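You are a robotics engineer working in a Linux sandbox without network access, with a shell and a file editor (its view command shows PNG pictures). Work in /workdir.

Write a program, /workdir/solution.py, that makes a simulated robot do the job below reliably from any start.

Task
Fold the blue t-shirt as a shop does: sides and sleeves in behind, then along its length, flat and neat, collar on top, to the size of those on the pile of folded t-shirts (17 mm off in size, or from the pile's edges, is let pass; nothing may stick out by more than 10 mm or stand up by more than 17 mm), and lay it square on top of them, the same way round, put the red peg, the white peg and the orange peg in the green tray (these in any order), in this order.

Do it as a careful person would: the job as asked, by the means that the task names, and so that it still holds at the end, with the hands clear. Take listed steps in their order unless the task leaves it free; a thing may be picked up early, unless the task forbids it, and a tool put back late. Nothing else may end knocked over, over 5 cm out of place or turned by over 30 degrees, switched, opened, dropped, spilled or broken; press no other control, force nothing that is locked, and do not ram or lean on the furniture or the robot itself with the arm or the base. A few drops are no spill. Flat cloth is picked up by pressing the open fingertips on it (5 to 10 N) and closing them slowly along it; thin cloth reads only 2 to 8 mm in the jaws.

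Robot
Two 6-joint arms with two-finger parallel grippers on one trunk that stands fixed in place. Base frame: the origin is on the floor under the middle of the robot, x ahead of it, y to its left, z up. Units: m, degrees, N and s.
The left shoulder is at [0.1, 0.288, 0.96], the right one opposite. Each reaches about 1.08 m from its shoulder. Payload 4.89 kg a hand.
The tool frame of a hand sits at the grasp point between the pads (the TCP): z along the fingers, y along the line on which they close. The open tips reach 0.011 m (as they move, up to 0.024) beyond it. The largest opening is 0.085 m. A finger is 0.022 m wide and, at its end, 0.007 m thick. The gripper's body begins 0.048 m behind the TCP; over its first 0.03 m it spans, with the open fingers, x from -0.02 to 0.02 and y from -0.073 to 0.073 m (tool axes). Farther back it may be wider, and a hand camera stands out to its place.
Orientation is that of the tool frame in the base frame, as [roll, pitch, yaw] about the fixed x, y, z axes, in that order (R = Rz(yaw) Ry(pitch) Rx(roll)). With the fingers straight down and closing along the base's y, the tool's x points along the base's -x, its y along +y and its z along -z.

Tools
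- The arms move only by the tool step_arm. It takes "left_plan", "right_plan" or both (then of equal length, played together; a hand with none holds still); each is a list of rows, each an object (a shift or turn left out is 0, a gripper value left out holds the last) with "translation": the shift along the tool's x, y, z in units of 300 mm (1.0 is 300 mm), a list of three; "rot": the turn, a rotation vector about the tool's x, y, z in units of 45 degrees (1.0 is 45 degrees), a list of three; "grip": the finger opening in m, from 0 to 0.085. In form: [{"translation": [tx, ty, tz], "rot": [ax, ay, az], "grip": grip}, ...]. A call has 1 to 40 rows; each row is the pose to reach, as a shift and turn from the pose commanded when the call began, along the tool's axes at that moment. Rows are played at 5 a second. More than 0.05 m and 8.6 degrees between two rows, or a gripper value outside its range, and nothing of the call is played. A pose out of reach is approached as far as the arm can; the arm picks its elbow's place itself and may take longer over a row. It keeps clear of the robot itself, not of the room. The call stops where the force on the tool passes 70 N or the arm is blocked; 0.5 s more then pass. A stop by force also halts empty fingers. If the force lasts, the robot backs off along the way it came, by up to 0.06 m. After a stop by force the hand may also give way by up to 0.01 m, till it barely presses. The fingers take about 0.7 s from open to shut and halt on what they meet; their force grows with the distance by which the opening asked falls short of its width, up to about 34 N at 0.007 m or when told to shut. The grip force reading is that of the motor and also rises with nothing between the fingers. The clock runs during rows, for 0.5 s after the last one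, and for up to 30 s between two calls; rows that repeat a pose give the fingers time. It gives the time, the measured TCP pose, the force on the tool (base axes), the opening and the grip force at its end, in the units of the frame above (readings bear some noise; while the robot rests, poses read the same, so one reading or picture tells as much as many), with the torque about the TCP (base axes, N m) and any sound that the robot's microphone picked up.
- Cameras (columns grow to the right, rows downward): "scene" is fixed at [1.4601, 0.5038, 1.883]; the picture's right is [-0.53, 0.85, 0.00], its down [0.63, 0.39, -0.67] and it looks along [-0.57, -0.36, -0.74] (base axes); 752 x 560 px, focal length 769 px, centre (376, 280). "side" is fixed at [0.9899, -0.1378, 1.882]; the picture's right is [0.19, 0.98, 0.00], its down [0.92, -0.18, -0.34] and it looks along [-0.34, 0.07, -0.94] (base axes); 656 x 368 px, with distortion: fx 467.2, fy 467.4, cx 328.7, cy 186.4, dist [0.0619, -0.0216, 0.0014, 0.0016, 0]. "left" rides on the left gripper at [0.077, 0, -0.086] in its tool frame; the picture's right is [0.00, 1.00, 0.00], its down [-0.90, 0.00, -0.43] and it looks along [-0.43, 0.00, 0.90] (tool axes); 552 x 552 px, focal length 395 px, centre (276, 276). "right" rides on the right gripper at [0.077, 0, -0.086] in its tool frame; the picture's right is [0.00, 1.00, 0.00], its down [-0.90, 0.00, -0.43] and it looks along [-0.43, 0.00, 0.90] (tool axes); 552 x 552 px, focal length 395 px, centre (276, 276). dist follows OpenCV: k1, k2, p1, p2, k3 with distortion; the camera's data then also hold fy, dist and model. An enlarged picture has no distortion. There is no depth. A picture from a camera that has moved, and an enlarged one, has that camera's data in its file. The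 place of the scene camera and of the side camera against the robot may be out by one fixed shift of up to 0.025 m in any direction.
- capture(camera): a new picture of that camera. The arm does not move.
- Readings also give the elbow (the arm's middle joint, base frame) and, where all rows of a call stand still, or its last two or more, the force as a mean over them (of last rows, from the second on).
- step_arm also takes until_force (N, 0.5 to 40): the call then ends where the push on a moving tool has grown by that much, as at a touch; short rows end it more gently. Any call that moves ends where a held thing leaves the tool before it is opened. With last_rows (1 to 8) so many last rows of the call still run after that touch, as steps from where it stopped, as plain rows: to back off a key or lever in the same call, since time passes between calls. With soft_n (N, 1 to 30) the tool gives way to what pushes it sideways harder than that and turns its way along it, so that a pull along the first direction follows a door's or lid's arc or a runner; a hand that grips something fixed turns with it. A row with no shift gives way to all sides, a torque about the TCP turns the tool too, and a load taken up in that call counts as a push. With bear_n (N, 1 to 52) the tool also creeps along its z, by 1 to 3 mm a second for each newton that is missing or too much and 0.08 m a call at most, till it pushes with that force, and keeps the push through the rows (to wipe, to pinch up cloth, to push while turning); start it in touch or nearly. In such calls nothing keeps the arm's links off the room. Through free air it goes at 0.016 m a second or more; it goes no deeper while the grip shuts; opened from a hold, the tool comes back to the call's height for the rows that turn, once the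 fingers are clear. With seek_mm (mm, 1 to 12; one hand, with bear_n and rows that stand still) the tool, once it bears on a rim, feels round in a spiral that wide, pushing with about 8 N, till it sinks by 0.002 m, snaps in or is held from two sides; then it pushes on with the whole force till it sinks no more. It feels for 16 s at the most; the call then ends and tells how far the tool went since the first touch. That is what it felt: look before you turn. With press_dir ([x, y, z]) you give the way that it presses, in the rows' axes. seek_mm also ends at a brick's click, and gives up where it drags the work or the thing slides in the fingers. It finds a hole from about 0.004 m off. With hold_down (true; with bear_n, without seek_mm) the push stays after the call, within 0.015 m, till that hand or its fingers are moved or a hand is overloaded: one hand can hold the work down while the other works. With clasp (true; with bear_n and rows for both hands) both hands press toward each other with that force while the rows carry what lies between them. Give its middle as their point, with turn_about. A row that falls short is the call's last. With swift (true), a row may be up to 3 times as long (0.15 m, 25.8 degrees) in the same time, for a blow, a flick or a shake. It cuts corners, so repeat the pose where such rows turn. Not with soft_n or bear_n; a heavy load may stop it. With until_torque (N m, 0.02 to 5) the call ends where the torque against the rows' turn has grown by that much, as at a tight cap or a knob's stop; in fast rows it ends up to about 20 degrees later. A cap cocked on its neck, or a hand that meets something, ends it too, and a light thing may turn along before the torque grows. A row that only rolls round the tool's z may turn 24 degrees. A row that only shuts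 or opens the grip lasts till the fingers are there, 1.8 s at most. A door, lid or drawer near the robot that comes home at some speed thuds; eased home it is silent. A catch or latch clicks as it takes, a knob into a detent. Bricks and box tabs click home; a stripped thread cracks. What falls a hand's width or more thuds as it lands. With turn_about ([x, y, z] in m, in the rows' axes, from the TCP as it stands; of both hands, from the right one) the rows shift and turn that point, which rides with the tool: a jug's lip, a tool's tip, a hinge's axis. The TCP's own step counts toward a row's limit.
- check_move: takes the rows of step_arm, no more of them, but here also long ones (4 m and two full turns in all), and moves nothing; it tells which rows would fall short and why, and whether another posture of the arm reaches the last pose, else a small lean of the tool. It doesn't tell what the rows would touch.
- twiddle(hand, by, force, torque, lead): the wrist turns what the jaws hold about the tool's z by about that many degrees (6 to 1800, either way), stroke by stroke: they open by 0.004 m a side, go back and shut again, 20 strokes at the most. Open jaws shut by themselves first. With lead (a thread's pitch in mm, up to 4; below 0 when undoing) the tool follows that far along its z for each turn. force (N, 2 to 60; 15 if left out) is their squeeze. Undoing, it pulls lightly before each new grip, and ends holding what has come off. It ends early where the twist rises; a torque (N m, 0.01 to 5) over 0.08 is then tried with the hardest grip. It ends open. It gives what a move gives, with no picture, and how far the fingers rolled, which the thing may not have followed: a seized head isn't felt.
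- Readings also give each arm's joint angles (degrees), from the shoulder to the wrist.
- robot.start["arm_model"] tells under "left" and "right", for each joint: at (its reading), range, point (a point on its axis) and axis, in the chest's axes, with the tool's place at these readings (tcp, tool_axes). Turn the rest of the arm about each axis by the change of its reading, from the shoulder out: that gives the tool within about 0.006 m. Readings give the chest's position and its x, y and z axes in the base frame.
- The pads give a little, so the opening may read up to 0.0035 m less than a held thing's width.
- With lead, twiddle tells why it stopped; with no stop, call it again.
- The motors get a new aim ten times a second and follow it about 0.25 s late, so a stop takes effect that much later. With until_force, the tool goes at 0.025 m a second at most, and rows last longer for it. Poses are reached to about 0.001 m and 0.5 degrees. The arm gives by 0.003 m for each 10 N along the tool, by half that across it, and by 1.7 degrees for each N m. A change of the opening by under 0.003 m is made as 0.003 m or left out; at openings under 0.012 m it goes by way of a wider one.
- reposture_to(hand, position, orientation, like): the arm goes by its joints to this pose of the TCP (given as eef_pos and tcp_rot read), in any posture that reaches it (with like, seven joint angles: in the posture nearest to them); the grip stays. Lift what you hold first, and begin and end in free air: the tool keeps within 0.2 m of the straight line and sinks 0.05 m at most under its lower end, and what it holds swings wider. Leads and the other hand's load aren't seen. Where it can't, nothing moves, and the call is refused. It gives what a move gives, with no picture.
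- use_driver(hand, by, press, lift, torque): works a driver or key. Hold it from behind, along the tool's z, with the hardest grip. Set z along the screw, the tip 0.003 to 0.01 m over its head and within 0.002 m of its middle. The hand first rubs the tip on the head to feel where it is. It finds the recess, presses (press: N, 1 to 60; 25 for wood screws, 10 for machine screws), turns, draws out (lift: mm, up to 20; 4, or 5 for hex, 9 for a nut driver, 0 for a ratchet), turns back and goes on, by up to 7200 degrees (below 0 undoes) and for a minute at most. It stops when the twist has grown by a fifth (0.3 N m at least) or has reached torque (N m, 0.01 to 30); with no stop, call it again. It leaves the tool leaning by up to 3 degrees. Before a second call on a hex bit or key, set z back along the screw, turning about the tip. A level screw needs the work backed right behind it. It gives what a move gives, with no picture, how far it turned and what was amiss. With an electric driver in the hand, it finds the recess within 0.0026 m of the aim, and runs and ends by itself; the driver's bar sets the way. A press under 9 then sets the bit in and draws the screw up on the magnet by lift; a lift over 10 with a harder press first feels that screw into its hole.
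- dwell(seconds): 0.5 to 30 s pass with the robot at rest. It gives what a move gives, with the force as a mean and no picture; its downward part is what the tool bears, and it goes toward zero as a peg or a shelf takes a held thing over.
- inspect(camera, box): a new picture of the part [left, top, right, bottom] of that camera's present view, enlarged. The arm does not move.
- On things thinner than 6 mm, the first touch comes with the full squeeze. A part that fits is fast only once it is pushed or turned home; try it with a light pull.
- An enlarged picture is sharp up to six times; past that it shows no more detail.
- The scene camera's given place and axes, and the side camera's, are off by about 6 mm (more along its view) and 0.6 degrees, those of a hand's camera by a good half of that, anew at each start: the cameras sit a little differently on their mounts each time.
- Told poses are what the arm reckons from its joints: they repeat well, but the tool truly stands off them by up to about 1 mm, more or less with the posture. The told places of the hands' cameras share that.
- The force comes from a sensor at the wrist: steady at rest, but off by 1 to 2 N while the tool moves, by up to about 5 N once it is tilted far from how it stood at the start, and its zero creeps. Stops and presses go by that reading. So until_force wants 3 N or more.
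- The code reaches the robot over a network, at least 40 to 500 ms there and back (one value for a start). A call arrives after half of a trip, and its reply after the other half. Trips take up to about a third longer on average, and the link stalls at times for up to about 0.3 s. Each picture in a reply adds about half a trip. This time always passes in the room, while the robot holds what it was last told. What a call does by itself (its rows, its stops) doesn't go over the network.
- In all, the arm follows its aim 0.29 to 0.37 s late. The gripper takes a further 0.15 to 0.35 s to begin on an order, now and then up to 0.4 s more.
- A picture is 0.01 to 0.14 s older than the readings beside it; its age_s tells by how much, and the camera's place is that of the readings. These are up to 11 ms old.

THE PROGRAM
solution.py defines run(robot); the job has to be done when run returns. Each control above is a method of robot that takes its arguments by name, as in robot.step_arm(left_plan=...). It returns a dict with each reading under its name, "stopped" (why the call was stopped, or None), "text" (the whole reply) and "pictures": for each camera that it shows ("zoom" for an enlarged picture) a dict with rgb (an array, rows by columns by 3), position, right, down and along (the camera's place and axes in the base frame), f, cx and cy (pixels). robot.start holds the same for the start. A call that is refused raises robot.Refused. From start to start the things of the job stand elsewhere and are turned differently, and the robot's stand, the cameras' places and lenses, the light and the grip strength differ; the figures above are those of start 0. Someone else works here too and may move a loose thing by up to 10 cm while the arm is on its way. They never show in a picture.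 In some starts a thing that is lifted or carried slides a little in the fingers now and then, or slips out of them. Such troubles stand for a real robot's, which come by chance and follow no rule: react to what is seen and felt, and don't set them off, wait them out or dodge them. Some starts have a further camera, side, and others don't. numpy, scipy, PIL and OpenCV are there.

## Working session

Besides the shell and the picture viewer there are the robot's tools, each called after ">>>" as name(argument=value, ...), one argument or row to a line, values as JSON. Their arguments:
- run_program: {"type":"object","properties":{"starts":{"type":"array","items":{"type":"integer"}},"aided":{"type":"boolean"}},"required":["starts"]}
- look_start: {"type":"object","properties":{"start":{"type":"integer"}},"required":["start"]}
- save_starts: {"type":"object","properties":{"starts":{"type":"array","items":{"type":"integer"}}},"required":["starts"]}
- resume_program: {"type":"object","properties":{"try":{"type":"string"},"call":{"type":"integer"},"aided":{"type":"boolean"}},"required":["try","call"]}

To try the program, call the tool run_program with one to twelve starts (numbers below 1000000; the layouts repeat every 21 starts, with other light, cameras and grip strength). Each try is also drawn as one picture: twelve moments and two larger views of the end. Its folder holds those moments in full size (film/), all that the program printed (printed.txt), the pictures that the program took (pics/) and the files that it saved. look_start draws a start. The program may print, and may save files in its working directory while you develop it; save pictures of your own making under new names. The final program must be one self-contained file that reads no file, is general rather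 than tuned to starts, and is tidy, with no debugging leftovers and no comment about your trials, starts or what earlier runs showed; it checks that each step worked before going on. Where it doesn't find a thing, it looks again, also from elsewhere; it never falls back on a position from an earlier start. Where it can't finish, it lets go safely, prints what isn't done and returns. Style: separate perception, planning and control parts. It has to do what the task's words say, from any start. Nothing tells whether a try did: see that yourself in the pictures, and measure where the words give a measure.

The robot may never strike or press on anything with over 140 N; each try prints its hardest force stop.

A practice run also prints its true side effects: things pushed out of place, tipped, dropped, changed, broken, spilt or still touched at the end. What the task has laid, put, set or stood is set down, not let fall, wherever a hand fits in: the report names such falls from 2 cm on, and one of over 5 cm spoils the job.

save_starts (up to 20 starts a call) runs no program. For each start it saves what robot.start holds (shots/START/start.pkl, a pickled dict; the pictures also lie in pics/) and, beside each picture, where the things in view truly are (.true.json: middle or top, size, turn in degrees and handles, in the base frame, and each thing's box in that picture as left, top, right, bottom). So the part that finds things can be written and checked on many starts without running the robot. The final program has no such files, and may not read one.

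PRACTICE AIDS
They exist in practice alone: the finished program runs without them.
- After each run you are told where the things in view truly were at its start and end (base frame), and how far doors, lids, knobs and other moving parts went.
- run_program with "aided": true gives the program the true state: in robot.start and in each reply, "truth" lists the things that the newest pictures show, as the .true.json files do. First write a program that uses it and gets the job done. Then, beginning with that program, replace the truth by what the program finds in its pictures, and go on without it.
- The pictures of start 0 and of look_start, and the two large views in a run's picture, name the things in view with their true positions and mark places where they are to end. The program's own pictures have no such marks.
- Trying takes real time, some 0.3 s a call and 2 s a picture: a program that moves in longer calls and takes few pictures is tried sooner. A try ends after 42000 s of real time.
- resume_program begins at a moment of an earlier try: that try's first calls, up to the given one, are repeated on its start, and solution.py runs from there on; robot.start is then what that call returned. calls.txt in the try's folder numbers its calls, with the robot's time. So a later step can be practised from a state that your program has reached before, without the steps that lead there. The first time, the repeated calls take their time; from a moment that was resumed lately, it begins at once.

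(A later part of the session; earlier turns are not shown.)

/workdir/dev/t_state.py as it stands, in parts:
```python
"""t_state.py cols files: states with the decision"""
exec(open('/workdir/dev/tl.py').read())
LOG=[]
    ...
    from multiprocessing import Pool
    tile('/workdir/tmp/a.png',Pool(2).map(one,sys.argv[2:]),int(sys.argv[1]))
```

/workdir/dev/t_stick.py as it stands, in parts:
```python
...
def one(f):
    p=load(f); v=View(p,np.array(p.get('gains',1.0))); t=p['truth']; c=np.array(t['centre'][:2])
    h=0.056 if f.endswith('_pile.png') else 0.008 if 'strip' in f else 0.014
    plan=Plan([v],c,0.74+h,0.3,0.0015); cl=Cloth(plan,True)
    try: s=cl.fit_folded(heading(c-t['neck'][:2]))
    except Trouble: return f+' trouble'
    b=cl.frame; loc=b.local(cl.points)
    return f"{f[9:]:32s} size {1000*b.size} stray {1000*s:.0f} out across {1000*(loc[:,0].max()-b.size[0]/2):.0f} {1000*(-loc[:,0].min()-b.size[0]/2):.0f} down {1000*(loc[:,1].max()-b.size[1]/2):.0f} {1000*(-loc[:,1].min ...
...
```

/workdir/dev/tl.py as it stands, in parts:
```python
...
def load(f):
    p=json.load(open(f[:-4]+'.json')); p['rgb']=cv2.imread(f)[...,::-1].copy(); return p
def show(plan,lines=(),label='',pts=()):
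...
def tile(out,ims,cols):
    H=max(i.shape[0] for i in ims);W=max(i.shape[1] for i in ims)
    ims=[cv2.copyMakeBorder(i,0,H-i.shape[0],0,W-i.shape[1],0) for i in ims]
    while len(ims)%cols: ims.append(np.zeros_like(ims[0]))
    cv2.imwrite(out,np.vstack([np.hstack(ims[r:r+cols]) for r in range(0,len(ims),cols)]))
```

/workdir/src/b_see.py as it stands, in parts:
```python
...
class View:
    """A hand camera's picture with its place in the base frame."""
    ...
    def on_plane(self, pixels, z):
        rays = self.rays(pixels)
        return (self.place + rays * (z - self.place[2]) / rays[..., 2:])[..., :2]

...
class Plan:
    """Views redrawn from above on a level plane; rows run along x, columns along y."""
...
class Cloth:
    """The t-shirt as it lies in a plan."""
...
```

>>> run_program(
  starts=[83,63,65,67,69,70,71,73,74,78,79,81],
  aided=false,
)

```text
start 83: the program ran to its end; ended at 1526 s after 848 calls; force stops 0; side effects: none; picture: runs/029_start83/film.png
truly, at the start (base frame, m): blue t-shirt middle [0.916, 0.237, 0.775], its own corners (two of the hem, then the upper outer ends) [[0.963, 0.214, 0.747], [0.898, 0.224, 0.747], [0.83, 0.223, 0.747], [0.984, 0.27, 0.747]], the middle of its top edge [0.863, 0.256, 0.768], 21% lying open; red peg middle [0.685, 0.32, 0.748], turned 176.0 degrees; peg dish top [0.68, -0.59, 0.744], turned -90.0 degrees; white peg middle [0.662, 0.202, 0.748], turned 28.0 degrees; orange peg middle [0.666, 0.062, 0.748], turned 4.0 degrees; wicker basket middle [0.917, 0.232, 0.775], turned -4.0 degrees
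truly, at the end (base frame, m): blue t-shirt middle [0.685, -0.498, 0.772], its own corners (two of the hem, then the upper outer ends) [[0.769, -0.445, 0.75], [0.803, -0.527, 0.751], [0.629, -0.505, 0.814], [0.757, -0.522, 0.741]], the middle of its top edge [0.743, -0.485, 0.798], 19% lying open; red peg middle [0.702, -0.594, 0.752], turned 87.0 degrees; peg dish top [0.674, -0.592, 0.744], turned -91.0 degrees; white peg middle [0.654, -0.6, 0.754], turned -99.0 degrees; orange peg middle [0.633, -0.508, 0.748], turned -1.0 degrees; green tray middle [0.674, -0.592, 0.757], turned -91.0 degrees
Not done: folding the t-shirt onto the pile; the t-shirt could not be folded.
Not done: putting the orange peg in the tray; the orange peg was not found.

start 63: the program ran to its end; ended at 1460 s after 900 calls; force stops 0; side effects: none; picture: runs/029_start63/film.png
truly, at the start (base frame, m): blue t-shirt middle [0.955, 0.29, 0.775], its own corners (two of the hem, then the upper outer ends) [[1.0, 0.264, 0.747], [0.935, 0.277, 0.747], [0.867, 0.279, 0.747], [1.024, 0.32, 0.747]], the middle of its top edge [0.902, 0.311, 0.768], 20% lying open; red peg middle [0.733, 0.391, 0.748], turned -5.0 degrees; peg dish top [0.73, -0.54, 0.744], turned -90.0 degrees; white peg middle [0.71, 0.256, 0.748], turned -8.0 degrees; orange peg middle [0.808, 0.061, 0.748], turned 2.0 degrees
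truly, at the end (base frame, m): blue t-shirt middle [0.879, 0.003, 0.769], its own corners (two of the hem, then the upper outer ends) [[0.771, 0.025, 0.771], [0.985, 0.05, 0.742], [0.899, 0.005, 0.741], [0.934, -0.032, 0.741]], the middle of its top edge [0.802, 0.002, 0.742], 21% lying open; red peg middle [0.759, -0.542, 0.752], turned -90.0 degrees; peg dish top [0.731, -0.54, 0.744], turned -90.0 degrees; white peg middle [0.704, -0.541, 0.752], turned -90.0 degrees; orange peg middle [0.73, -0.543, 0.752], turned -85.0 degrees; green tray middle [0.731, -0.54, 0.757], turned -90.0 degrees
Not done: folding the t-shirt onto the pile; the t-shirt could not be folded.
Not done: putting the basket back; the basket could not be moved.

start 65: the program ran to its end; ended at 669 s after 367 calls; force stops 0; side effects: none; picture: runs/029_start65/film.png
truly, at the start (base frame, m): blue t-shirt middle [0.957, 0.379, 0.775], its own corners (two of the hem, then the upper outer ends) [[0.998, 0.346, 0.747], [0.936, 0.37, 0.747], [0.87, 0.384, 0.747], [1.031, 0.396, 0.747]], the middle of its top edge [0.909, 0.409, 0.768], 20% lying open; red peg middle [0.734, 0.434, 0.748], turned -92.0 degrees; peg dish top [0.73, -0.44, 0.744], turned -90.0 degrees; white peg middle [0.712, 0.353, 0.748], turned -2.0 degrees; orange peg middle [0.691, 0.177, 0.748], turned -88.0 degrees
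truly, at the end (base frame, m): blue t-shirt middle [0.959, -0.485, 0.794], its own corners (two of the hem, then the upper outer ends) [[1.043, -0.487, 0.792], [1.024, -0.544, 0.788], [1.004, -0.458, 0.798], [1.025, -0.483, 0.792]], the middle of its top edge [1.081, -0.485, 0.783], 28% lying open; red peg middle [0.761, -0.436, 0.752], turned 90.0 degrees; peg dish top [0.731, -0.44, 0.744], turned -90.0 degrees; white peg middle [0.706, -0.441, 0.752], turned -90.0 degrees; orange peg middle [0.733, -0.441, 0.752], turned -95.0 degrees; green tray middle [0.731, -0.44, 0.757], turned -90.0 degrees

start 67: the program ran to its end; ended at 1338 s after 680 calls; force stops 0; side effects: dolly peg on the floor; peg dish was pushed out of place; picture: runs/029_start67/film.png
truly, at the start (base frame, m): blue t-shirt middle [0.905, 0.592, 0.775], its own corners (two of the hem, then the upper outer ends) [[0.952, 0.569, 0.747], [0.887, 0.578, 0.747], [0.819, 0.576, 0.747], [0.973, 0.625, 0.747]], the middle of its top edge [0.851, 0.609, 0.768], 21% lying open; red peg middle [0.693, 0.719, 0.748], turned 66.0 degrees; peg dish top [0.68, -0.19, 0.744], turned -90.0 degrees; white peg middle [0.665, 0.61, 0.748], turned 17.0 degrees; orange peg middle [0.707, 0.486, 0.748], turned -101.0 degrees; green tray middle [0.68, -0.19, 0.757], turned -90.0 degrees
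truly, at the end (base frame, m): blue t-shirt middle [0.729, -0.387, 0.748], its own corners (two of the hem, then the upper outer ends) [[0.638, -0.49, 0.662], [0.673, -0.466, 0.724], [0.659, -0.366, 0.747], [0.726, -0.305, 0.772]], the middle of its top edge [0.74, -0.294, 0.791], 20% lying open; red peg middle [0.963, -0.468, 0.008], turned 107.0 degrees; peg dish top [0.508, -0.761, 0.004], turned -41.0 degrees; white peg middle [0.688, -0.323, 0.748], turned -82.0 degrees; orange peg middle [0.657, 0.5, 0.748], turned -180.0 degrees
Not done: folding the t-shirt onto the pile; the t-shirt could not be folded.
Not done: putting the white peg in the tray; the tray was not found.
Not done: putting the orange peg in the tray; the tray was not found.

start 69: the program ran to its end; ended at 810 s after 408 calls; force stops 0; side effects: tee pile was pushed out of place; picture: runs/029_start69/film.png
truly, at the start (base frame, m): blue t-shirt middle [0.907, 0.119, 0.775], its own corners (two of the hem, then the upper outer ends) [[0.958, 0.11, 0.747], [0.893, 0.1, 0.747], [0.829, 0.079, 0.747], [0.962, 0.17, 0.747]], the middle of its top edge [0.85, 0.12, 0.768], 20% lying open; red peg middle [0.654, 0.245, 0.748], turned 92.0 degrees; peg dish top [0.68, -0.69, 0.744], turned -90.0 degrees; white peg middle [0.65, 0.168, 0.748], turned -3.0 degrees; orange peg middle [0.64, 0.069, 0.748], turned 117.0 degrees
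truly, at the end (base frame, m): blue t-shirt middle [0.946, -0.661, 0.794], its own corners (two of the hem, then the upper outer ends) [[1.025, -0.635, 0.788], [1.01, -0.708, 0.789], [1.014, -0.715, 0.796], [0.991, -0.667, 0.787]], the middle of its top edge [1.054, -0.701, 0.783], 28% lying open; red peg middle [0.705, -0.689, 0.752], turned -90.0 degrees; peg dish top [0.678, -0.69, 0.744], turned -90.0 degrees; white peg middle [0.65, -0.687, 0.752], turned -90.0 degrees; orange peg middle [0.678, -0.688, 0.752], turned -90.0 degrees; green tray middle [0.678, -0.69, 0.757], turned -90.0 degrees
Not done: putting the pile back; the pile could not be pushed back.

start 70: the program ran to its end; ended at 852 s after 440 calls; force stops 0; side effects: none; picture: runs/029_start70/film.png
truly, at the start (base frame, m): blue t-shirt middle [0.951, 0.151, 0.775], its own corners (two of the hem, then the upper outer ends) [[1.002, 0.141, 0.747], [0.937, 0.133, 0.747], [0.872, 0.114, 0.747], [1.008, 0.201, 0.747]], the middle of its top edge [0.894, 0.154, 0.768], 20% lying open; red peg middle [0.707, 0.324, 0.748], turned 123.0 degrees; peg dish top [0.73, -0.64, 0.744], turned -90.0 degrees; white peg middle [0.704, 0.193, 0.748], turned 11.0 degrees; orange peg middle [0.701, 0.1, 0.748], turned -42.0 degrees
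truly, at the end (base frame, m): blue t-shirt middle [0.943, -0.595, 0.793], its own corners (two of the hem, then the upper outer ends) [[1.004, -0.558, 0.789], [1.007, -0.61, 0.791], [1.008, -0.685, 0.795], [0.999, -0.628, 0.801]], the middle of its top edge [1.066, -0.578, 0.783], 31% lying open; red peg middle [0.758, -0.642, 0.752], turned 90.0 degrees; peg dish top [0.731, -0.64, 0.744], turned -90.0 degrees; white peg middle [0.703, -0.643, 0.752], turned -90.0 degrees; orange peg middle [0.733, -0.642, 0.752], turned -93.0 degrees; green tray middle [0.731, -0.64, 0.757], turned -90.0 degrees

start 71: the program ran to its end; ended at 763 s after 403 calls; force stops 0; side effects: none; picture: runs/029_start71/film.png
truly, at the start (base frame, m): blue t-shirt middle [0.904, 0.129, 0.775], its own corners (two of the hem, then the upper outer ends) [[0.95, 0.105, 0.747], [0.885, 0.116, 0.747], [0.817, 0.116, 0.747], [0.972, 0.161, 0.747]], the middle of its top edge [0.85, 0.149, 0.768], 20% lying open; red peg middle [0.651, 0.222, 0.748], turned -29.0 degrees; peg dish top [0.68, -0.69, 0.744], turned -90.0 degrees; white peg middle [0.669, 0.101, 0.748], turned -12.0 degrees; orange peg middle [0.748, -0.121, 0.748], turned -115.0 degrees
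truly, at the end (base frame, m): blue t-shirt middle [0.896, -0.679, 0.794], its own corners (two of the hem, then the upper outer ends) [[0.97, -0.663, 0.788], [0.961, -0.708, 0.792], [0.88, -0.754, 0.792], [0.944, -0.726, 0.803]], the middle of its top edge [1.018, -0.717, 0.778], 29% lying open; red peg middle [0.705, -0.692, 0.752], turned -90.0 degrees; peg dish top [0.68, -0.69, 0.744], turned -90.0 degrees; white peg middle [0.65, -0.69, 0.752], turned -90.0 degrees; orange peg middle [0.678, -0.69, 0.752], turned 90.0 degrees; green tray middle [0.68, -0.69, 0.757], turned -90.0 degrees

start 73: the program ran to its end; ended at 665 s after 362 calls; force stops 0; side effects: dolly peg on the floor; picture: runs/029_start73/film.png
truly, at the start (base frame, m): blue t-shirt middle [0.903, 0.449, 0.775], its own corners (two of the hem, then the upper outer ends) [[0.952, 0.431, 0.747], [0.886, 0.434, 0.747], [0.818, 0.426, 0.747], [0.967, 0.489, 0.747]], the middle of its top edge [0.848, 0.462, 0.768], 20% lying open; red peg middle [0.681, 0.488, 0.748], turned 77.0 degrees; peg dish top [0.68, -0.39, 0.744], turned -90.0 degrees; white peg middle [0.679, 0.384, 0.748], turned -22.0 degrees; orange peg middle [0.715, 0.27, 0.748], turned -90.0 degrees
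truly, at the end (base frame, m): blue t-shirt middle [0.916, -0.287, 0.793], its own corners (two of the hem, then the upper outer ends) [[0.995, -0.292, 0.791], [0.965, -0.356, 0.787], [0.97, -0.266, 0.797], [0.976, -0.294, 0.791]], the middle of its top edge [1.037, -0.28, 0.779], 30% lying open; red peg middle [0.72, -0.393, 0.752], turned 88.0 degrees; peg dish top [0.684, -0.39, 0.744], turned -90.0 degrees; white peg middle [1.034, 1.006, 0.009], turned -102.0 degrees; orange peg middle [0.686, -0.393, 0.752], turned 90.0 degrees; green tray middle [0.684, -0.39, 0.757], turned -90.0 degrees
Not done: putting the white peg in the tray; the white peg was not found.

start 74: the program ran to its end; ended at 481 s after 257 calls; force stops 0; side effects: none; picture: runs/029_start74/film.png
truly, at the start (base frame, m): blue t-shirt middle [0.949, 0.537, 0.775], its own corners (two of the hem, then the upper outer ends) [[0.994, 0.51, 0.747], [0.93, 0.524, 0.747], [0.862, 0.528, 0.747], [1.019, 0.565, 0.747]], the middle of its top edge [0.897, 0.559, 0.768], 20% lying open; red peg middle [0.715, 0.6, 0.748], turned -18.0 degrees; peg dish top [0.73, -0.24, 0.744], turned -90.0 degrees; white peg middle [0.695, 0.542, 0.748], turned 0.0 degrees; orange peg middle [0.717, 0.467, 0.748], turned -79.0 degrees; green tray middle [0.73, -0.24, 0.757], turned -90.0 degrees
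truly, at the end (base frame, m): blue t-shirt middle [0.951, -0.194, 0.793], its own corners (two of the hem, then the upper outer ends) [[1.013, -0.144, 0.792], [1.04, -0.212, 0.79], [0.983, -0.15, 0.802], [0.959, -0.126, 0.79]], the middle of its top edge [1.049, -0.126, 0.782], 30% lying open; red peg middle [0.762, -0.239, 0.752], turned -90.0 degrees; peg dish top [0.733, -0.24, 0.744], turned -90.0 degrees; white peg middle [0.706, -0.239, 0.752], turned -91.0 degrees; orange peg middle [0.733, -0.237, 0.752], turned 86.0 degrees

start 78: the program ran to its end; ended at 1058 s after 540 calls; force stops 0; side effects: none; picture: runs/029_start78/film.png
truly, at the start (base frame, m): blue t-shirt middle [0.896, 0.093, 0.775], its own corners (two of the hem, then the upper outer ends) [[0.943, 0.07, 0.747], [0.878, 0.079, 0.747], [0.81, 0.077, 0.747], [0.964, 0.126, 0.747]], the middle of its top edge [0.842, 0.111, 0.768], 21% lying open; red peg middle [0.697, 0.258, 0.748], turned 18.0 degrees; peg dish top [0.68, -0.69, 0.744], turned -90.0 degrees; white peg middle [0.668, 0.156, 0.748], turned -82.0 degrees; orange peg middle [0.739, -0.132, 0.748], turned 7.0 degrees
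truly, at the end (base frame, m): blue t-shirt middle [0.908, -0.69, 0.793], its own corners (two of the hem, then the upper outer ends) [[0.974, -0.687, 0.792], [0.95, -0.762, 0.791], [0.963, -0.655, 0.797], [0.97, -0.715, 0.788]], the middle of its top edge [1.029, -0.724, 0.782], 32% lying open; red peg middle [0.71, -0.693, 0.752], turned -90.0 degrees; peg dish top [0.68, -0.69, 0.744], turned -90.0 degrees; white peg middle [0.655, -0.689, 0.752], turned 90.0 degrees; orange peg middle [0.682, -0.689, 0.752], turned -90.0 degrees; green tray middle [0.68, -0.69, 0.757], turned -90.0 degrees

start 79: the program ran to its end; ended at 954 s after 520 calls; force stops 0; side effects: none; picture: runs/029_start79/film.png
truly, at the start (base frame, m): blue t-shirt middle [0.896, -0.003, 0.775], its own corners (two of the hem, then the upper outer ends) [[0.948, -0.011, 0.747], [0.883, -0.022, 0.747], [0.818, -0.044, 0.747], [0.951, 0.049, 0.747]], the middle of its top edge [0.839, -0.002, 0.768], 20% lying open; red peg middle [0.667, 0.075, 0.748], turned 26.0 degrees; peg dish top [0.68, -0.79, 0.744], turned -90.0 degrees; white peg middle [0.654, -0.018, 0.748], turned -30.0 degrees; orange peg middle [0.651, -0.157, 0.748], turned -72.0 degrees; green tray middle [0.68, -0.79, 0.757], turned -90.0 degrees
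truly, at the end (base frame, m): blue t-shirt middle [0.903, -0.742, 0.793], its own corners (two of the hem, then the upper outer ends) [[0.948, -0.688, 0.792], [0.987, -0.75, 0.788], [0.923, -0.695, 0.802], [0.899, -0.652, 0.796]], the middle of its top edge [1.007, -0.674, 0.783], 30% lying open; red peg middle [0.711, -0.793, 0.752], turned -90.0 degrees; peg dish top [0.683, -0.79, 0.744], turned -90.0 degrees; white peg middle [0.656, -0.792, 0.752], turned -90.0 degrees; orange peg middle [0.683, -0.79, 0.752], turned -88.0 degrees; green tray middle [0.683, -0.79, 0.757], turned -90.0 degrees

start 81: the program ran to its end; ended at 2006 s after 1065 calls; force stops 1, the hardest at 70 N; side effects: none; picture: runs/029_start81/film.png
truly, at the start (base frame, m): blue t-shirt middle [0.876, 0.43, 0.775], its own corners (two of the hem, then the upper outer ends) [[0.921, 0.403, 0.747], [0.857, 0.418, 0.747], [0.789, 0.422, 0.747], [0.947, 0.458, 0.747]], the middle of its top edge [0.824, 0.453, 0.768], 20% lying open; red peg middle [0.645, 0.436, 0.748], turned 163.0 degrees; peg dish top [0.68, -0.39, 0.744], turned -90.0 degrees; white peg middle [0.645, 0.377, 0.748], turned 8.0 degrees; orange peg middle [0.683, 0.153, 0.748], turned -135.0 degrees
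truly, at the end (base frame, m): blue t-shirt middle [0.769, -0.137, 0.752], its own corners (two of the hem, then the upper outer ends) [[0.819, -0.065, 0.755], [0.865, -0.327, 0.748], [0.926, 0.021, 0.744], [0.662, -0.203, 0.764]], the middle of its top edge [0.68, -0.009, 0.742], 48% lying open; red peg middle [0.647, 0.589, 0.748], turned -176.0 degrees; peg dish top [0.68, -0.39, 0.744], turned -90.0 degrees; white peg middle [0.651, 0.55, 0.749], turned 1.0 degrees; orange peg middle [0.68, -0.389, 0.752], turned -90.0 degrees; green tray middle [0.68, -0.39, 0.757], turned -90.0 degrees
Not done: folding the t-shirt onto the pile; the t-shirt could not be folded.
Not done: putting the red peg in the tray; the red peg could not be moved.
Not done: putting the white peg in the tray; the white peg could not be moved.
```

```bash
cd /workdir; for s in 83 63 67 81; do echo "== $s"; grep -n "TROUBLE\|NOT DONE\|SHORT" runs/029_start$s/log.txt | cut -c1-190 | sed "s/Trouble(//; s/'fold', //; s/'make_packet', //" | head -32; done
```

```text
== 83
191:TROUBLE 'the first side is not folded straight') ['fold_first_side']
230:TROUBLE 'the first side is not folded straight') ['fold_first_side']
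270:TROUBLE 'the first side is not folded straight') ['fold_first_side']
309:TROUBLE 'the first side is not folded straight') ['fold_first_side']
354:TROUBLE 'the first side is not folded straight') ['fold_first_side']
393:TROUBLE 'the first side is not folded straight') ['fold_first_side']
650:TROUBLE 'the t-shirt slipped out of the fingers') ['spread', 'lay_by_side', 'lay', 'carry']
761:TROUBLE 'the t-shirt is not folded neatly to size') ['fold_length', 'see_folded']
798:NOT DONE folding the t-shirt onto the pile the t-shirt could not be folded
1047:NOT DONE putting the orange peg in the tray the orange peg was not found
== 63
105:TROUBLE 'the basket could not be moved') ['spread', 'take_from_basket', 'hang_out', 'clear_basket', 'move_basket']
133:TROUBLE 'the basket could not be moved') ['spread', 'hang_out', 'clear_basket', 'move_basket']
161:TROUBLE 'the basket could not be moved') ['spread', 'hang_out', 'clear_basket', 'move_basket']
189:TROUBLE 'the basket could not be moved') ['spread', 'hang_out', 'clear_basket', 'move_basket']
217:TROUBLE 'the basket could not be moved') ['spread', 'hang_out', 'clear_basket', 'move_basket']
245:TROUBLE 'the basket could not be moved') ['spread', 'hang_out', 'clear_basket', 'move_basket']
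273:TROUBLE 'the basket could not be moved') ['spread', 'hang_out', 'clear_basket', 'move_basket']
301:TROUBLE 'the basket could not be moved') ['spread', 'hang_out', 'clear_basket', 'move_basket']
329:TROUBLE 'the basket could not be moved') ['spread', 'hang_out', 'clear_basket', 'move_basket']
357:TROUBLE 'the basket could not be moved') ['spread', 'hang_out', 'clear_basket', 'move_basket']
385:TROUBLE 'the basket could not be moved') ['spread', 'hang_out', 'clear_basket', 'move_basket']
413:TROUBLE 'the basket could not be moved') ['spread', 'hang_out', 'clear_basket', 'move_basket']
441:TROUBLE 'the basket could not be moved') ['spread', 'hang_out', 'clear_basket', 'move_basket']
469:TROUBLE 'the basket could not be moved') ['spread', 'hang_out', 'clear_basket', 'move_basket']
497:TROUBLE 'the basket could not be moved') ['spread', 'hang_out', 'clear_basket', 'move_basket']
525:TROUBLE 'the basket could not be moved') ['spread', 'hang_out', 'clear_basket', 'move_basket']
553:TROUBLE 'the basket could not be moved') ['spread', 'hang_out', 'clear_basket', 'move_basket']
581:TROUBLE 'the basket could not be moved') ['spread', 'hang_out', 'clear_basket', 'move_basket']
609:TROUBLE 'the basket could not be moved') ['spread', 'hang_out', 'clear_basket', 'move_basket']
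637:TROUBLE 'the basket could not be moved') ['spread', 'hang_out', 'clear_basket', 'move_basket']
665:TROUBLE 'the basket could not be moved') ['spread', 'hang_out', 'clear_basket', 'move_basket']
693:TROUBLE 'the basket could not be moved') ['spread', 'hang_out', 'clear_basket', 'move_basket']
721:TROUBLE 'the basket could not be moved') ['spread', 'hang_out', 'clear_basket', 'move_basket']
749:TROUBLE 'the basket could not be moved') ['spread', 'hang_out', 'clear_basket', 'move_basket']
777:TROUBLE 'the basket could not be moved') ['spread', 'hang_out', 'clear_basket', 'move_basket']
805:TROUBLE 'the basket could not be moved') ['spread', 'hang_out', 'clear_basket', 'move_basket']
833:TROUBLE 'the basket could not be moved') ['spread', 'hang_out', 'clear_basket', 'move_basket']
861:TROUBLE 'the basket could not be moved') ['spread', 'hang_out', 'clear_basket', 'move_basket']
889:TROUBLE 'the basket could not be moved') ['spread', 'hang_out', 'clear_basket', 'move_basket']
917:TROUBLE 'the basket could not be moved') ['spread', 'hang_out', 'clear_basket', 'move_basket']
945:TROUBLE 'the basket could not be moved') ['spread', 'hang_out', 'clear_basket', 'move_basket']
973:TROUBLE 'the basket could not be moved') ['spread', 'hang_out', 'clear_basket', 'move_basket']
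== 67
154:TROUBLE 'the first side is not folded straight') ['fold_first_side']
194:TROUBLE 'the first side is not folded straight') ['fold_first_side']
239:TROUBLE 'the first side is not folded straight') ['fold_first_side']
282:TROUBLE 'the first side is not folded straight') ['fold_first_side']
325:TROUBLE 'the first side is not folded straight') ['fold_first_side']
448:TROUBLE 'the first side is not folded straight') ['fold_first_side']
488:TROUBLE 'the first side is not folded straight') ['fold_first_side']
529:TROUBLE 'the first side is not folded straight') ['fold_first_side']
571:TROUBLE 'the first side is not folded straight') ['fold_first_side']
613:TROUBLE 'the first side is not folded straight') ['fold_first_side']
743:NOT DONE folding the t-shirt onto the pile the t-shirt could not be folded
831:NOT DONE putting the white peg in the tray the tray was not found
857:NOT DONE putting the orange peg in the tray the tray was not found
== 81
142:TROUBLE 'the first side is not folded straight') ['fold_first_side']
265:TROUBLE 'the t-shirt is not folded neatly to size') ['check_stack', 'check_stack', 'see_folded']
443:TROUBLE 'the t-shirt is not folded neatly to size') ['beside_pile', 'see_folded']
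532:TROUBLE 'the first side is not folded straight') ['fold_first_side']
571:TROUBLE 'the first side is not folded straight') ['fold_first_side']
611:TROUBLE 'the first side is not folded straight') ['fold_first_side']
652:TROUBLE 'the first side is not folded straight') ['fold_first_side']
691:TROUBLE 'the first side is not folded straight') ['fold_first_side']
732:TROUBLE 'the first side is not folded straight') ['fold_first_side']
896:NOT DONE folding the t-shirt onto the pile the t-shirt could not be folded
1082:NOT DONE putting the red peg in the tray the red peg could not be moved
1251:NOT DONE putting the white peg in the tray the white peg could not be moved
```

```bash
cd /workdir && for s in 65 69 70 71 73 74 78 79; do echo "== $s"; grep -n "TROUBLE\|NOT DONE\|SHORT\|thin pinch\|slide peg\|   off" runs/029_start$s/log.txt | cut -c1-190 | sed "s/Trouble(//; s/'fold', //; s/'make_packet', //" | head -32; done
```

```text
== 65
182:TROUBLE 'the first side is not folded straight') ['fold_first_side']
306:   off [0.008 0.007] 0.9904092530732669 0.014813641011018591 0.0
== 69
370:   off [ 0.002 -0.002] -1.619484004358867 0.007557678586811473 0.0
425:NOT DONE putting the pile back the pile could not be pushed back
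== 70
194:TROUBLE 'the t-shirt is not folded neatly to size') ['beside_pile', 'see_folded']
424:   off [-0.004  0.005] 0.6221246222992818 0.007704641573142795 0.0
== 71
318:   thin pinch {'right': 0.0031}
384:   off [-0.005 -0.005] 1.763817161117231 0.010952602301317824 0.0
== 73
177:TROUBLE 'the first side is not folded straight') ['fold_first_side']
290:   off [ 0.005 -0.001] 0.5298957649827116 0.006835260732038231 0.0
389:NOT DONE putting the white peg in the tray the white peg was not found
397:   slide peg orange 0.021
== 74
109:TROUBLE 'the first side is not folded straight') ['fold_first_side']
238:   off [ 0.002 -0.003] 1.348918351183329 0.008266857754758675 0.0
== 78
126:TROUBLE 'the basket could not be moved') ['spread', 'take_from_basket', 'hang_out', 'clear_basket', 'move_basket']
237:TROUBLE 'the t-shirt is not folded neatly to size') ['fold_length', 'see_folded']
365:TROUBLE 'the t-shirt is not folded neatly to size') ['fold_length', 'see_folded']
543:   off [-0.     0.005] 0.1614619628105629 0.007083361935448201 0.0
== 79
170:TROUBLE 'the first side is not folded straight') ['fold_first_side']
231:TROUBLE 'the t-shirt is not folded neatly to size') ['fold_length', 'see_folded']
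522:   off [0.008 0.004] -1.0765792237792766 0.01062651610770686 0.0
```

```bash
cd /workdir && for s in 83 63 65 67 69 70 71 73 74 78 79 81; do echo "== $s"; grep -h "   line\|   near" runs/029_start$s/log.txt | sed 's/   line \(......\)[0-9]*/line \1/' | paste - - | cut -c1-150; done
```

```text
== 83
line 0.1144 [0.162 0.427]	   near [-0.114 -0.116 -0.116 -0.116 -0.119] corner [0.155 0.424]
line 0.115 [0.16  0.423]	   near [-0.095 -0.101 -0.108 -0.116 -0.123] corner [0.152 0.428]
line 0.115 [0.157 0.421]	   near [-0.098 -0.107 -0.113 -0.115 -0.117] corner [0.154 0.423]
line 0.115 [0.158 0.419]	   near [-0.097 -0.106 -0.113 -0.118 -0.122] corner [0.157 0.422]
line 0.115 [0.156 0.418]	   near [-0.083 -0.091 -0.102 -0.11  -0.117] corner [0.159 0.423]
line 0.115 [0.157 0.411]	   near [-0.073 -0.089 -0.099 -0.106 -0.111] corner [0.16 0.42]
line 0.1140 [0.155 0.421]	   near [-0.106 -0.104 -0.107 -0.109 -0.11 ] corner [0.156 0.428]
== 63
== 65
line 0.1070 [0.147 0.426]	   near [-0.109 -0.109 -0.108 -0.109 -0.112] corner [0.161 0.44 ]
line 0.1014 [0.146 0.435]	   near [-0.098 -0.098 -0.101 -0.103 -0.106] corner [0.154 0.444]
== 67
line 0.115 [0.154 0.421]	   near [-0.115 -0.118 -0.118 -0.122 -0.127] corner [0.157 0.425]
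line 0.115 [0.153 0.419]	   near [-0.119 -0.122 -0.122 -0.125 -0.126] corner [0.155 0.422]
line 0.115 [0.153 0.417]	   near [-0.105 -0.115 -0.122 -0.126 -0.129] corner [0.155 0.424]
line 0.115 [0.154 0.421]	   near [-0.099 -0.113 -0.118 -0.122 -0.124] corner [0.156 0.422]
line 0.115 [0.156 0.422]	   near [-0.098 -0.12  -0.131 -0.139 -0.147] corner [0.156 0.424]
line 0.1089 [0.15  0.424]	   near [-0.116 -0.115 -0.118 -0.117 -0.116] corner [0.155 0.427]
line 0.1116 [0.155 0.424]	   near [-0.112 -0.118 -0.122 -0.125 -0.129] corner [0.156 0.437]
line 0.115 [0.155 0.422]	   near [-0.11  -0.116 -0.12  -0.124 -0.125] corner [0.156 0.434]
line 0.115 [0.158 0.419]	   near [-0.122 -0.128 -0.133 -0.136 -0.139] corner [0.158 0.423]
line 0.115 [0.154 0.416]	   near [-0.07  -0.092 -0.111 -0.125 -0.137] corner [0.149 0.418]
== 69
line 0.1027 [0.157 0.429]	   near [-0.097 -0.097 -0.1   -0.102 -0.106] corner [0.154 0.432]
== 70
line 0.1078 [0.15  0.415]	   near [-0.088 -0.093 -0.099 -0.102 -0.107] corner [0.15 0.43]
line 0.0964 [0.157 0.428]	   near [-0.087 -0.087 -0.088 -0.09  -0.089] corner [0.155 0.421]
== 71
line 0.1038 [0.151 0.422]	   near [-0.103 -0.101 -0.104 -0.104 -0.106] corner [0.158 0.439]
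== 73
line 0.1114 [0.152 0.423]	   near [-0.106 -0.108 -0.111 -0.114 -0.114] corner [0.154 0.429]
line 0.1057 [0.15  0.433]	   near [-0.102 -0.1   -0.103 -0.102 -0.103] corner [0.155 0.428]
== 74
line 0.1117 [0.148 0.424]	   near [-0.106 -0.107 -0.109 -0.112 -0.112] corner [0.155 0.438]
line 0.1024 [0.153 0.439]	   near [-0.101 -0.101 -0.103 -0.102 -0.102] corner [0.154 0.437]
== 78
line 0.115 [0.155 0.421]	   near [-0.098 -0.099 -0.105 -0.106 -0.11 ] corner [0.155 0.421]
line 0.115 [0.148 0.428]	   near [-0.102 -0.101 -0.105 -0.107 -0.109] corner [0.155 0.419]
line 0.1016 [0.153 0.416]	   near [-0.085 -0.088 -0.091 -0.098 -0.104] corner [0.155 0.429]
== 79
line 0.1085 [0.152 0.423]	   near [-0.114 -0.112 -0.113 -0.113 -0.114] corner [0.153 0.44 ]
line 0.1015 [0.152 0.437]	   near [-0.106 -0.104 -0.107 -0.105 -0.104] corner [0.155 0.437]
line 0.1023 [0.155 0.432]	   near [-0.1   -0.102 -0.105 -0.109 -0.107] corner [0.152 0.437]
== 81
line 0.1131 [0.153 0.421]	   near [-0.105 -0.107 -0.11  -0.112 -0.118] corner [0.155 0.434]
line 0.1059 [0.152 0.426]	   near [-0.092 -0.096 -0.101 -0.105 -0.11 ] corner [0.153 0.429]
line 0.1040 [0.153 0.428]	   near [-0.096 -0.097 -0.099 -0.1   -0.101] corner [0.154 0.432]
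line 0.1138 [0.155 0.421]	   near [-0.098 -0.104 -0.108 -0.112 -0.121] corner [0.153 0.431]
line 0.115 [0.155 0.419]	   near [-0.101 -0.104 -0.107 -0.111 -0.114] corner [0.157 0.428]
line 0.115 [0.155 0.419]	   near [-0.11  -0.116 -0.116 -0.114 -0.114] corner [0.157 0.423]
line 0.115 [0.154 0.416]	   near [-0.095 -0.103 -0.108 -0.11  -0.113] corner [0.157 0.424]
line 0.115 [0.155 0.419]	   near [-0.083 -0.097 -0.104 -0.111 -0.114] corner [0.156 0.423]
line 0.115 [0.155 0.418]	   near [-0.073 -0.083 -0.091 -0.101 -0.108] corner [0.157 0.423]
```

```bash
cd /workdir && cat > dev/t_seq.py <<'EOF'
"""t_seq.py cols res half files: plans around the blue patch, no truth needed"""
exec(open('/workdir/dev/tl.py').read())
def log(*a): pass
cols,res,half=int(sys.argv[1]),float(sys.argv[2])/1000,float(sys.argv[3])
def one(f):
    p=load(f); v=View(p,np.array(p.get('gains',1.0))); z=0.796 if f.endswith('_pile.png') and 'the_' not in f else 0.754 if ('front' in f or 'packet' in f) else 0.745
    c=v.on_plane(v.centre,z); pl=Plan([v],c,z,0.45,0.004); cl=Cloth(pl,True)
    if len(cl.points): c=(cl.points.min(0)+cl.points.max(0))/2
    plan=Plan([v],c,z,np.array([half*0.85,half]),res)
    return show(plan,[],f.split('/')[-2].replace('start','')[1:]+' '+f.split('/')[-1][1:-4])
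from multiprocessing import Pool
tile('/workdir/tmp/a.png',Pool(2).map(one,sys.argv[4:]),cols)
EOF
python dev/t_seq.py 7 2 0.27 $(ls runs/029_start67/v*_{state,one}.png | sort | sed -n 2,29p)
```

```text
(no output)
```

View /workdir/tmp/a.png

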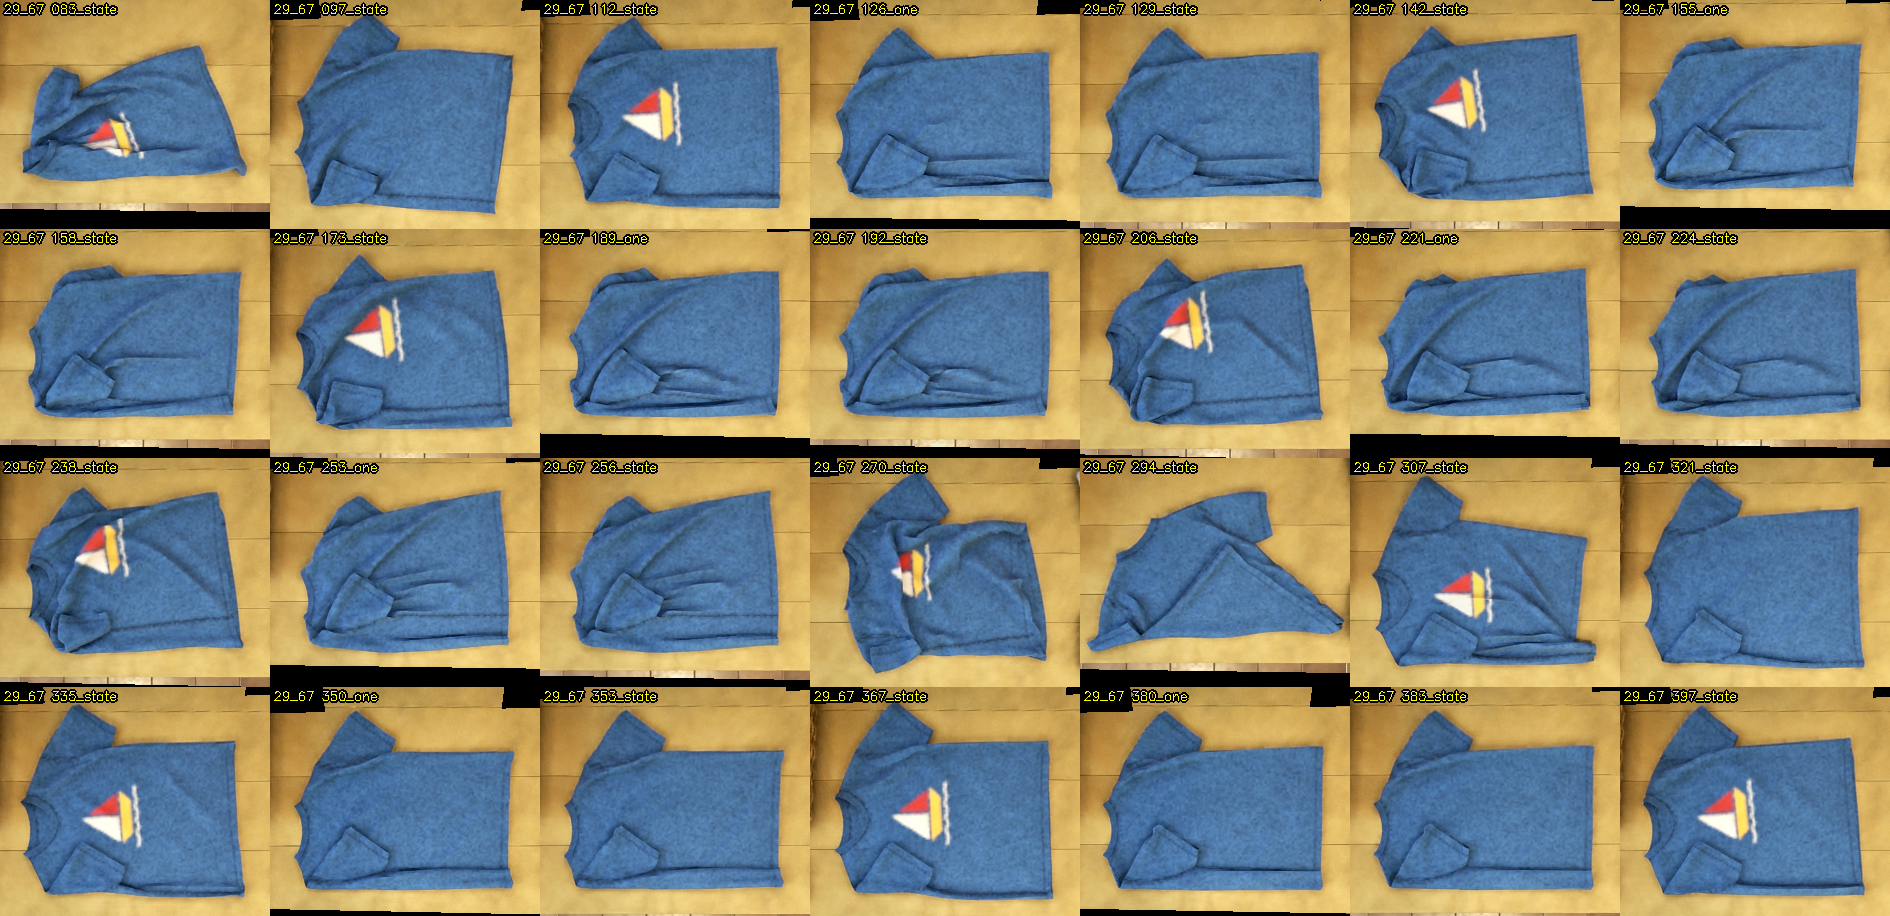

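```bash
cd /workdir && sed -n 75,135p runs/029_start63/log.txt | cut -c1-210; echo; sed -n 96,128p runs/029_start78/log.txt | cut -c1-210; grep -n "found basket" runs/029_start78/log.txt
```

```text
#65 t112+5.8 1r R950 | r [ 0.815 -0.004  0.88 ] [15 68 17] F[-1.9 -4.5 -5.5] w0.0036  
#66 t115+2.9 11r R1054 | l [0.8   0.123 1.157] [-22  49 -19] F[-1.8  0.2 -3.2] w0.0036 | r [ 0.798 -0.162  1.322] [20 64 22] F[-1.7 -3.2 -6.3] w0.0036  
#67 t117+1.4 3r R1102 | l [0.8   0.123 1.161] [-22  49 -19] F[-2.6  1.7 -4.4] w0.0285  
#68 t118+1.2 2r R1134 | l [0.763 0.138 1.19 ] [-22  49 -20] F[-1.4  1.4 -5. ] w0.0285  
#69 t120+2.0 6r R1181  
#70 t121+1.3 2r R1219 | r [ 0.768 -0.141  1.369] [22 65 26] F[-1.9 -4.5 -5.5] w0.0036  
#71 t123+2.3 6r R1272 | l [0.909 0.278 1.102] [ 0 12 -4] F[-1.  -0.1 -0.9] w0.0852  
#72 PIC left the_basket
   found basket [0.981 0.259] 84
#73 t126+2.4 6r R1319 | l [0.858 0.174 0.843] [84  3 28] F[ 0.1  0.1 -0.4] w0.0504  
#74 t128+2.6 3r R1365 | l [0.858 0.174 0.811] [84  3 28] F[-0.7 -0.8  1.2] w0.0504 stopped in row 3 (left hand): the force on the tool changed by as much as was asked; the commanded pose now li 
#75 t130+1.4 3r R1395 | l [0.858 0.175 0.871] [84  3 28] F[ 0.5  0.  -1.4] w0.0504  
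#76 t132+1.7 5r R1431 | l [0.909 0.281 1.102] [ 0 12 -4] F[-0.9 -0.2 -1.7] w0.0852  
#77 PIC left the_basket
   found basket [0.979 0.26 ] 84
#78 t134+2.4 6r R1475 | l [0.855 0.176 0.844] [84  3 28] F[ 0.7 -0.5 -0.3] w0.0504  
#79 t136+2.5 3r R1521 | l [0.855 0.175 0.811] [84  3 28] F[ 0.7 -1.1  0.6] w0.0504 stopped in row 3 (left hand): the force on the tool changed by as much as was asked; the commanded pose now li 
#80 t138+1.4 3r R1547 | l [0.855 0.176 0.871] [84  3 28] F[ 0.7 -0.4 -0.7] w0.0504  
#81 t140+1.8 5r R1580 | l [0.908 0.281 1.102] [ 0 11 -4] F[-0.7  0.3 -1.8] w0.0852  
#82 PIC left the_basket
   found basket [0.98  0.261] 84
#83 t142+2.4 6r R1625 | l [0.856 0.177 0.843] [84  3 28] F[ 0.3 -0.1 -0.2] w0.0504  
#84 t144+2.5 3r R1673 | l [0.857 0.176 0.812] [84  3 28] F[ 0.2 -0.9  0.3] w0.0504 stopped in row 3 (left hand): the force on the tool changed by as much as was asked; the commanded pose now li 
#85 t146+1.4 3r R1699 | l [0.857 0.177 0.871] [84  3 28] F[-0.1  0.2 -0.8] w0.0504  
#86 t148+1.8 5r R1733 | l [0.909 0.284 1.102] [ 0 11 -4] F[-0.9  0.2 -1.1] w0.0852  
#87 PIC left the_basket
   found basket [0.981 0.259] 84
#88 t150+2.4 6r R1785 | l [0.857 0.174 0.843] [84  3 28] F[ 0.7  0.3 -0.4] w0.0504  
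#89 t153+2.5 3r R1835 | l [0.857 0.174 0.81 ] [84  3 28] F[-1.5 -1.2  1.5] w0.0504 stopped in row 3 (left hand): the force on the tool changed by as much as was asked; the commanded pose now li 
#90 t154+1.4 3r R1863 | l [0.857 0.175 0.87 ] [84  3 28] F[ 0.4 -0.3 -1.3] w0.0504  
TROUBLE Trouble('the basket could not be moved') ['spread', 'take_from_basket', 'hang_out', 'clear_basket', 'move_basket']
#91 PIC scene trouble
#92 t156+2.4 7r R1915  
#93 t157+0.9 1r R1933 | r [ 0.768 -0.14   1.368] [22 65 26] F[-1.3 -4.  -5.7] w0.0036  
#94 t159+2.1 6r R1971 | l [0.91  0.279 1.102] [ 0 11 -4] F[-1.2 -0.2 -1. ] w0.0852  
#95 PIC left the_basket
   found basket [0.982 0.26 ] 84
#96 t162+2.3 6r R2016 | l [0.858 0.176 0.843] [84  3 28] F[ 0.3  0.2 -0.3] w0.0504  
#97 t164+2.5 3r R2060 | l [0.859 0.175 0.811] [84  3 28] F[-0.6 -0.6  0.8] w0.0504 stopped in row 3 (left hand): the force on the tool changed by as much as was asked; the commanded pose now li 
#98 t166+1.4 3r R2083 | l [0.858 0.176 0.871] [84  3 28] F[ 0.2  0.2 -1. ] w0.0504  
#99 t167+1.8 5r R2115 | l [0.911 0.283 1.101] [-1 11 -4] F[-1.3 -0.1 -1.4] w0.0852  
#100 PIC left the_basket
   found basket [0.98  0.261] 84
#101 t170+2.4 6r R2158 | l [0.856 0.177 0.844] [84  3 28] F[ 0.   0.2 -0.1] w0.0504  
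#102 t172+2.5 3r R2208 | l [0.857 0.176 0.811] [84  3 28] F[-0.1 -1.2  1.4] w0.0504 stopped in row 3 (left hand): the force on the tool changed by as much as was asked; the commanded pose now li 
#103 t174+1.4 3r R2236 | l [0.857 0.177 0.871] [84  3 28] F[ 0.2 -0.2 -0.6] w0.0504  
#104 t175+1.7 5r R2268 | l [0.908 0.283 1.102] [ 0 12 -4] F[-0.9 -0.6 -1.6] w0.0852  
#105 PIC left the_basket
   found basket [0.981 0.259] 84
#106 t178+2.5 6r R2304 | l [0.856 0.175 0.844] [84  3 28] F[0.6 0.6 0. ] w0.0504  
#107 t180+2.5 3r R2347 | l [0.857 0.174 0.81 ] [84  3 28] F[-0.1 -1.5  1.4] w0.0504 stopped in row 3 (left hand): the force on the tool changed by as much as was asked; the commanded pose now li 
#108 t182+1.4 3r R2367 | l [0.857 0.175 0.87 ] [84  3 28] F[ 0.2 -0.3 -0.9] w0.0504  
#109 t184+1.9 5r R2405 | l [0.91  0.282 1.102] [ 0 12 -4] F[-0.7 -0.3 -1.4] w0.0852  
#110 PIC left the_basket
   found basket [0.979 0.26 ] 84
#111 t186+2.4 6r R2437 | l [0.854 0.176 0.844] [84  3 28] F[-0.1  0.1 -0.2] w0.0504  
#112 t189+2.6 3r R2471 | l [0.855 0.175 0.811] [84  3 28] F[-0.6 -1.5  1.1] w0.0504 stopped in row 3 (left hand): the force on the tool changed by as much as was asked; the commanded pose now li 
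#113 t190+1.3 3r R2489 | l [0.855 0.176 0.87 ] [84  3 28] F[ 0.  -0.2 -0.7] w0.0504  
TROUBLE Trouble('the basket could not be moved') ['spread', 'hang_out', 'clear_basket', 'move_basket']
#114 PIC scene trouble
#115 t192+2.4 7r R2528  

#84 t145+3.8 14r R1562 | l [1.051 0.35  0.791] [-1 19  0] F[-0.6 -0.3 -0.2] w0.006  
#85 t146+1.6 1r R1602 | l [1.051 0.35  0.792] [ 0 19  0] F[-0.7 -0.1 -0.2] w0.04  
#86 t148+1.4 3r R1633 | l [1.051 0.35  0.852] [ 0 19  0] F[-0.5 -0.3 -0.5] w0.04  
#87 t150+2.1 3r R1686 | l [0.997 0.27  1.069] [-1 27 -7] F[ 0.  -0.1 -0.2] w0.0852  
#88 PIC left the_basket
   found basket [1.127 0.24 ] 0
#89 t152+1.9 3r R1733 | l [1.03  0.356 0.842] [ 0 19  0] F[ 0.7  0.2 -0.4] w0.0504  
#90 t155+2.8 3r R1807 | l [1.03  0.355 0.792] [ 0 19  0] F[-0.3  0.2  0.6] w0.0504  
#91 t156+1.8 1r R1856 | l [1.03  0.355 0.792] [ 0 19  0] F[-0.6 -0.3  0.8] w0.006  
#92 t158+1.2 2r R1891 | l [1.042 0.353 0.791] [ 0 17  0] F[-28.8   2.4   2.9] w0.006  
#93 t160+2.3 1r R1949 | l [1.043 0.353 0.791] [ 0 17  0] F[-0.5  0.1  0.4] w0.04  
#94 t161+1.4 3r R1980 | l [1.048 0.351 0.852] [ 0 19  0] F[-0.8  0.2 -0.7] w0.04  
#95 t164+2.1 3r R2028 | l [0.997 0.27  1.068] [-1 27 -7] F[-0.8 -0.3  0.7] w0.0852  
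#96 PIC left the_basket
   found basket [1.124 0.243] 0
#97 t165+1.9 3r R2072 | l [1.027 0.358 0.842] [ 0 19  0] F[0.1 0.1 0.9] w0.05  
#98 t168+2.8 3r R2136 | l [1.028 0.358 0.791] [ 0 19  0] F[-0.3  0.   0.4] w0.05  
#99 t170+1.8 1r R2181 | l [1.028 0.357 0.791] [ 0 19  0] F[-0.6 -1.   1.6] w0.006  
#100 t171+1.4 2r R2221 | l [1.043 0.354 0.791] [ 0 18  0] F[-28.8   6.5   3.1] w0.006  
#101 t174+2.5 1r R2276 | l [1.043 0.355 0.79 ] [ 0 18  0] F[-0.7  0.2 -0.2] w0.04  
#102 t175+1.4 3r R2304 | l [1.049 0.351 0.851] [ 0 19  0] F[-0.4 -0.6  0.1] w0.04  
#103 t177+2.1 3r R2349 | l [0.997 0.27  1.069] [-1 27 -7] F[ 0.  -0.4  0.3] w0.0852  
#104 PIC left the_basket
   found basket [1.124 0.24 ] 0
#105 t179+2.0 3r R2395 | l [1.027 0.355 0.841] [ 0 19  0] F[-0.2 -0.3 -0.3] w0.0504  
#106 t182+2.8 3r R2448 | l [1.027 0.355 0.792] [ 0 19  0] F[-0.6  0.1  0.1] w0.0504  
#107 t184+1.8 1r R2478 | l [1.027 0.355 0.792] [ 0 19  0] F[-0.8  0.3  0.4] w0.006  
#108 t185+1.2 2r R2503 | l [1.043 0.352 0.791] [ 0 18  0] F[-27.1   3.8   1.9] w0.006  
#109 t187+2.1 1r R2543 | l [1.043 0.353 0.79 ] [ 0 18  0] F[-0.4 -0.4  0.6] w0.04  
#110 t189+1.4 3r R2567 | l [1.049 0.351 0.851] [ 0 19  0] F[-0.1  0.5 -0.2] w0.04  
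TROUBLE Trouble('the basket could not be moved') ['spread', 'take_from_basket', 'hang_out', 'clear_basket', 'move_basket']
#111 PIC scene trouble
#112 t191+2.7 8r R2615  
12:   found basket [0.898 0.086] -4
92:   found basket [0.899 0.087] -4
101:   found basket [1.127 0.24 ] 0
110:   found basket [1.124 0.243] 0
119:   found basket [1.124 0.24 ] 0
572:   found basket [1.124 0.243] 0
581:   found basket [0.921 0.085] -4
590:   found basket [0.9   0.085] -4
```

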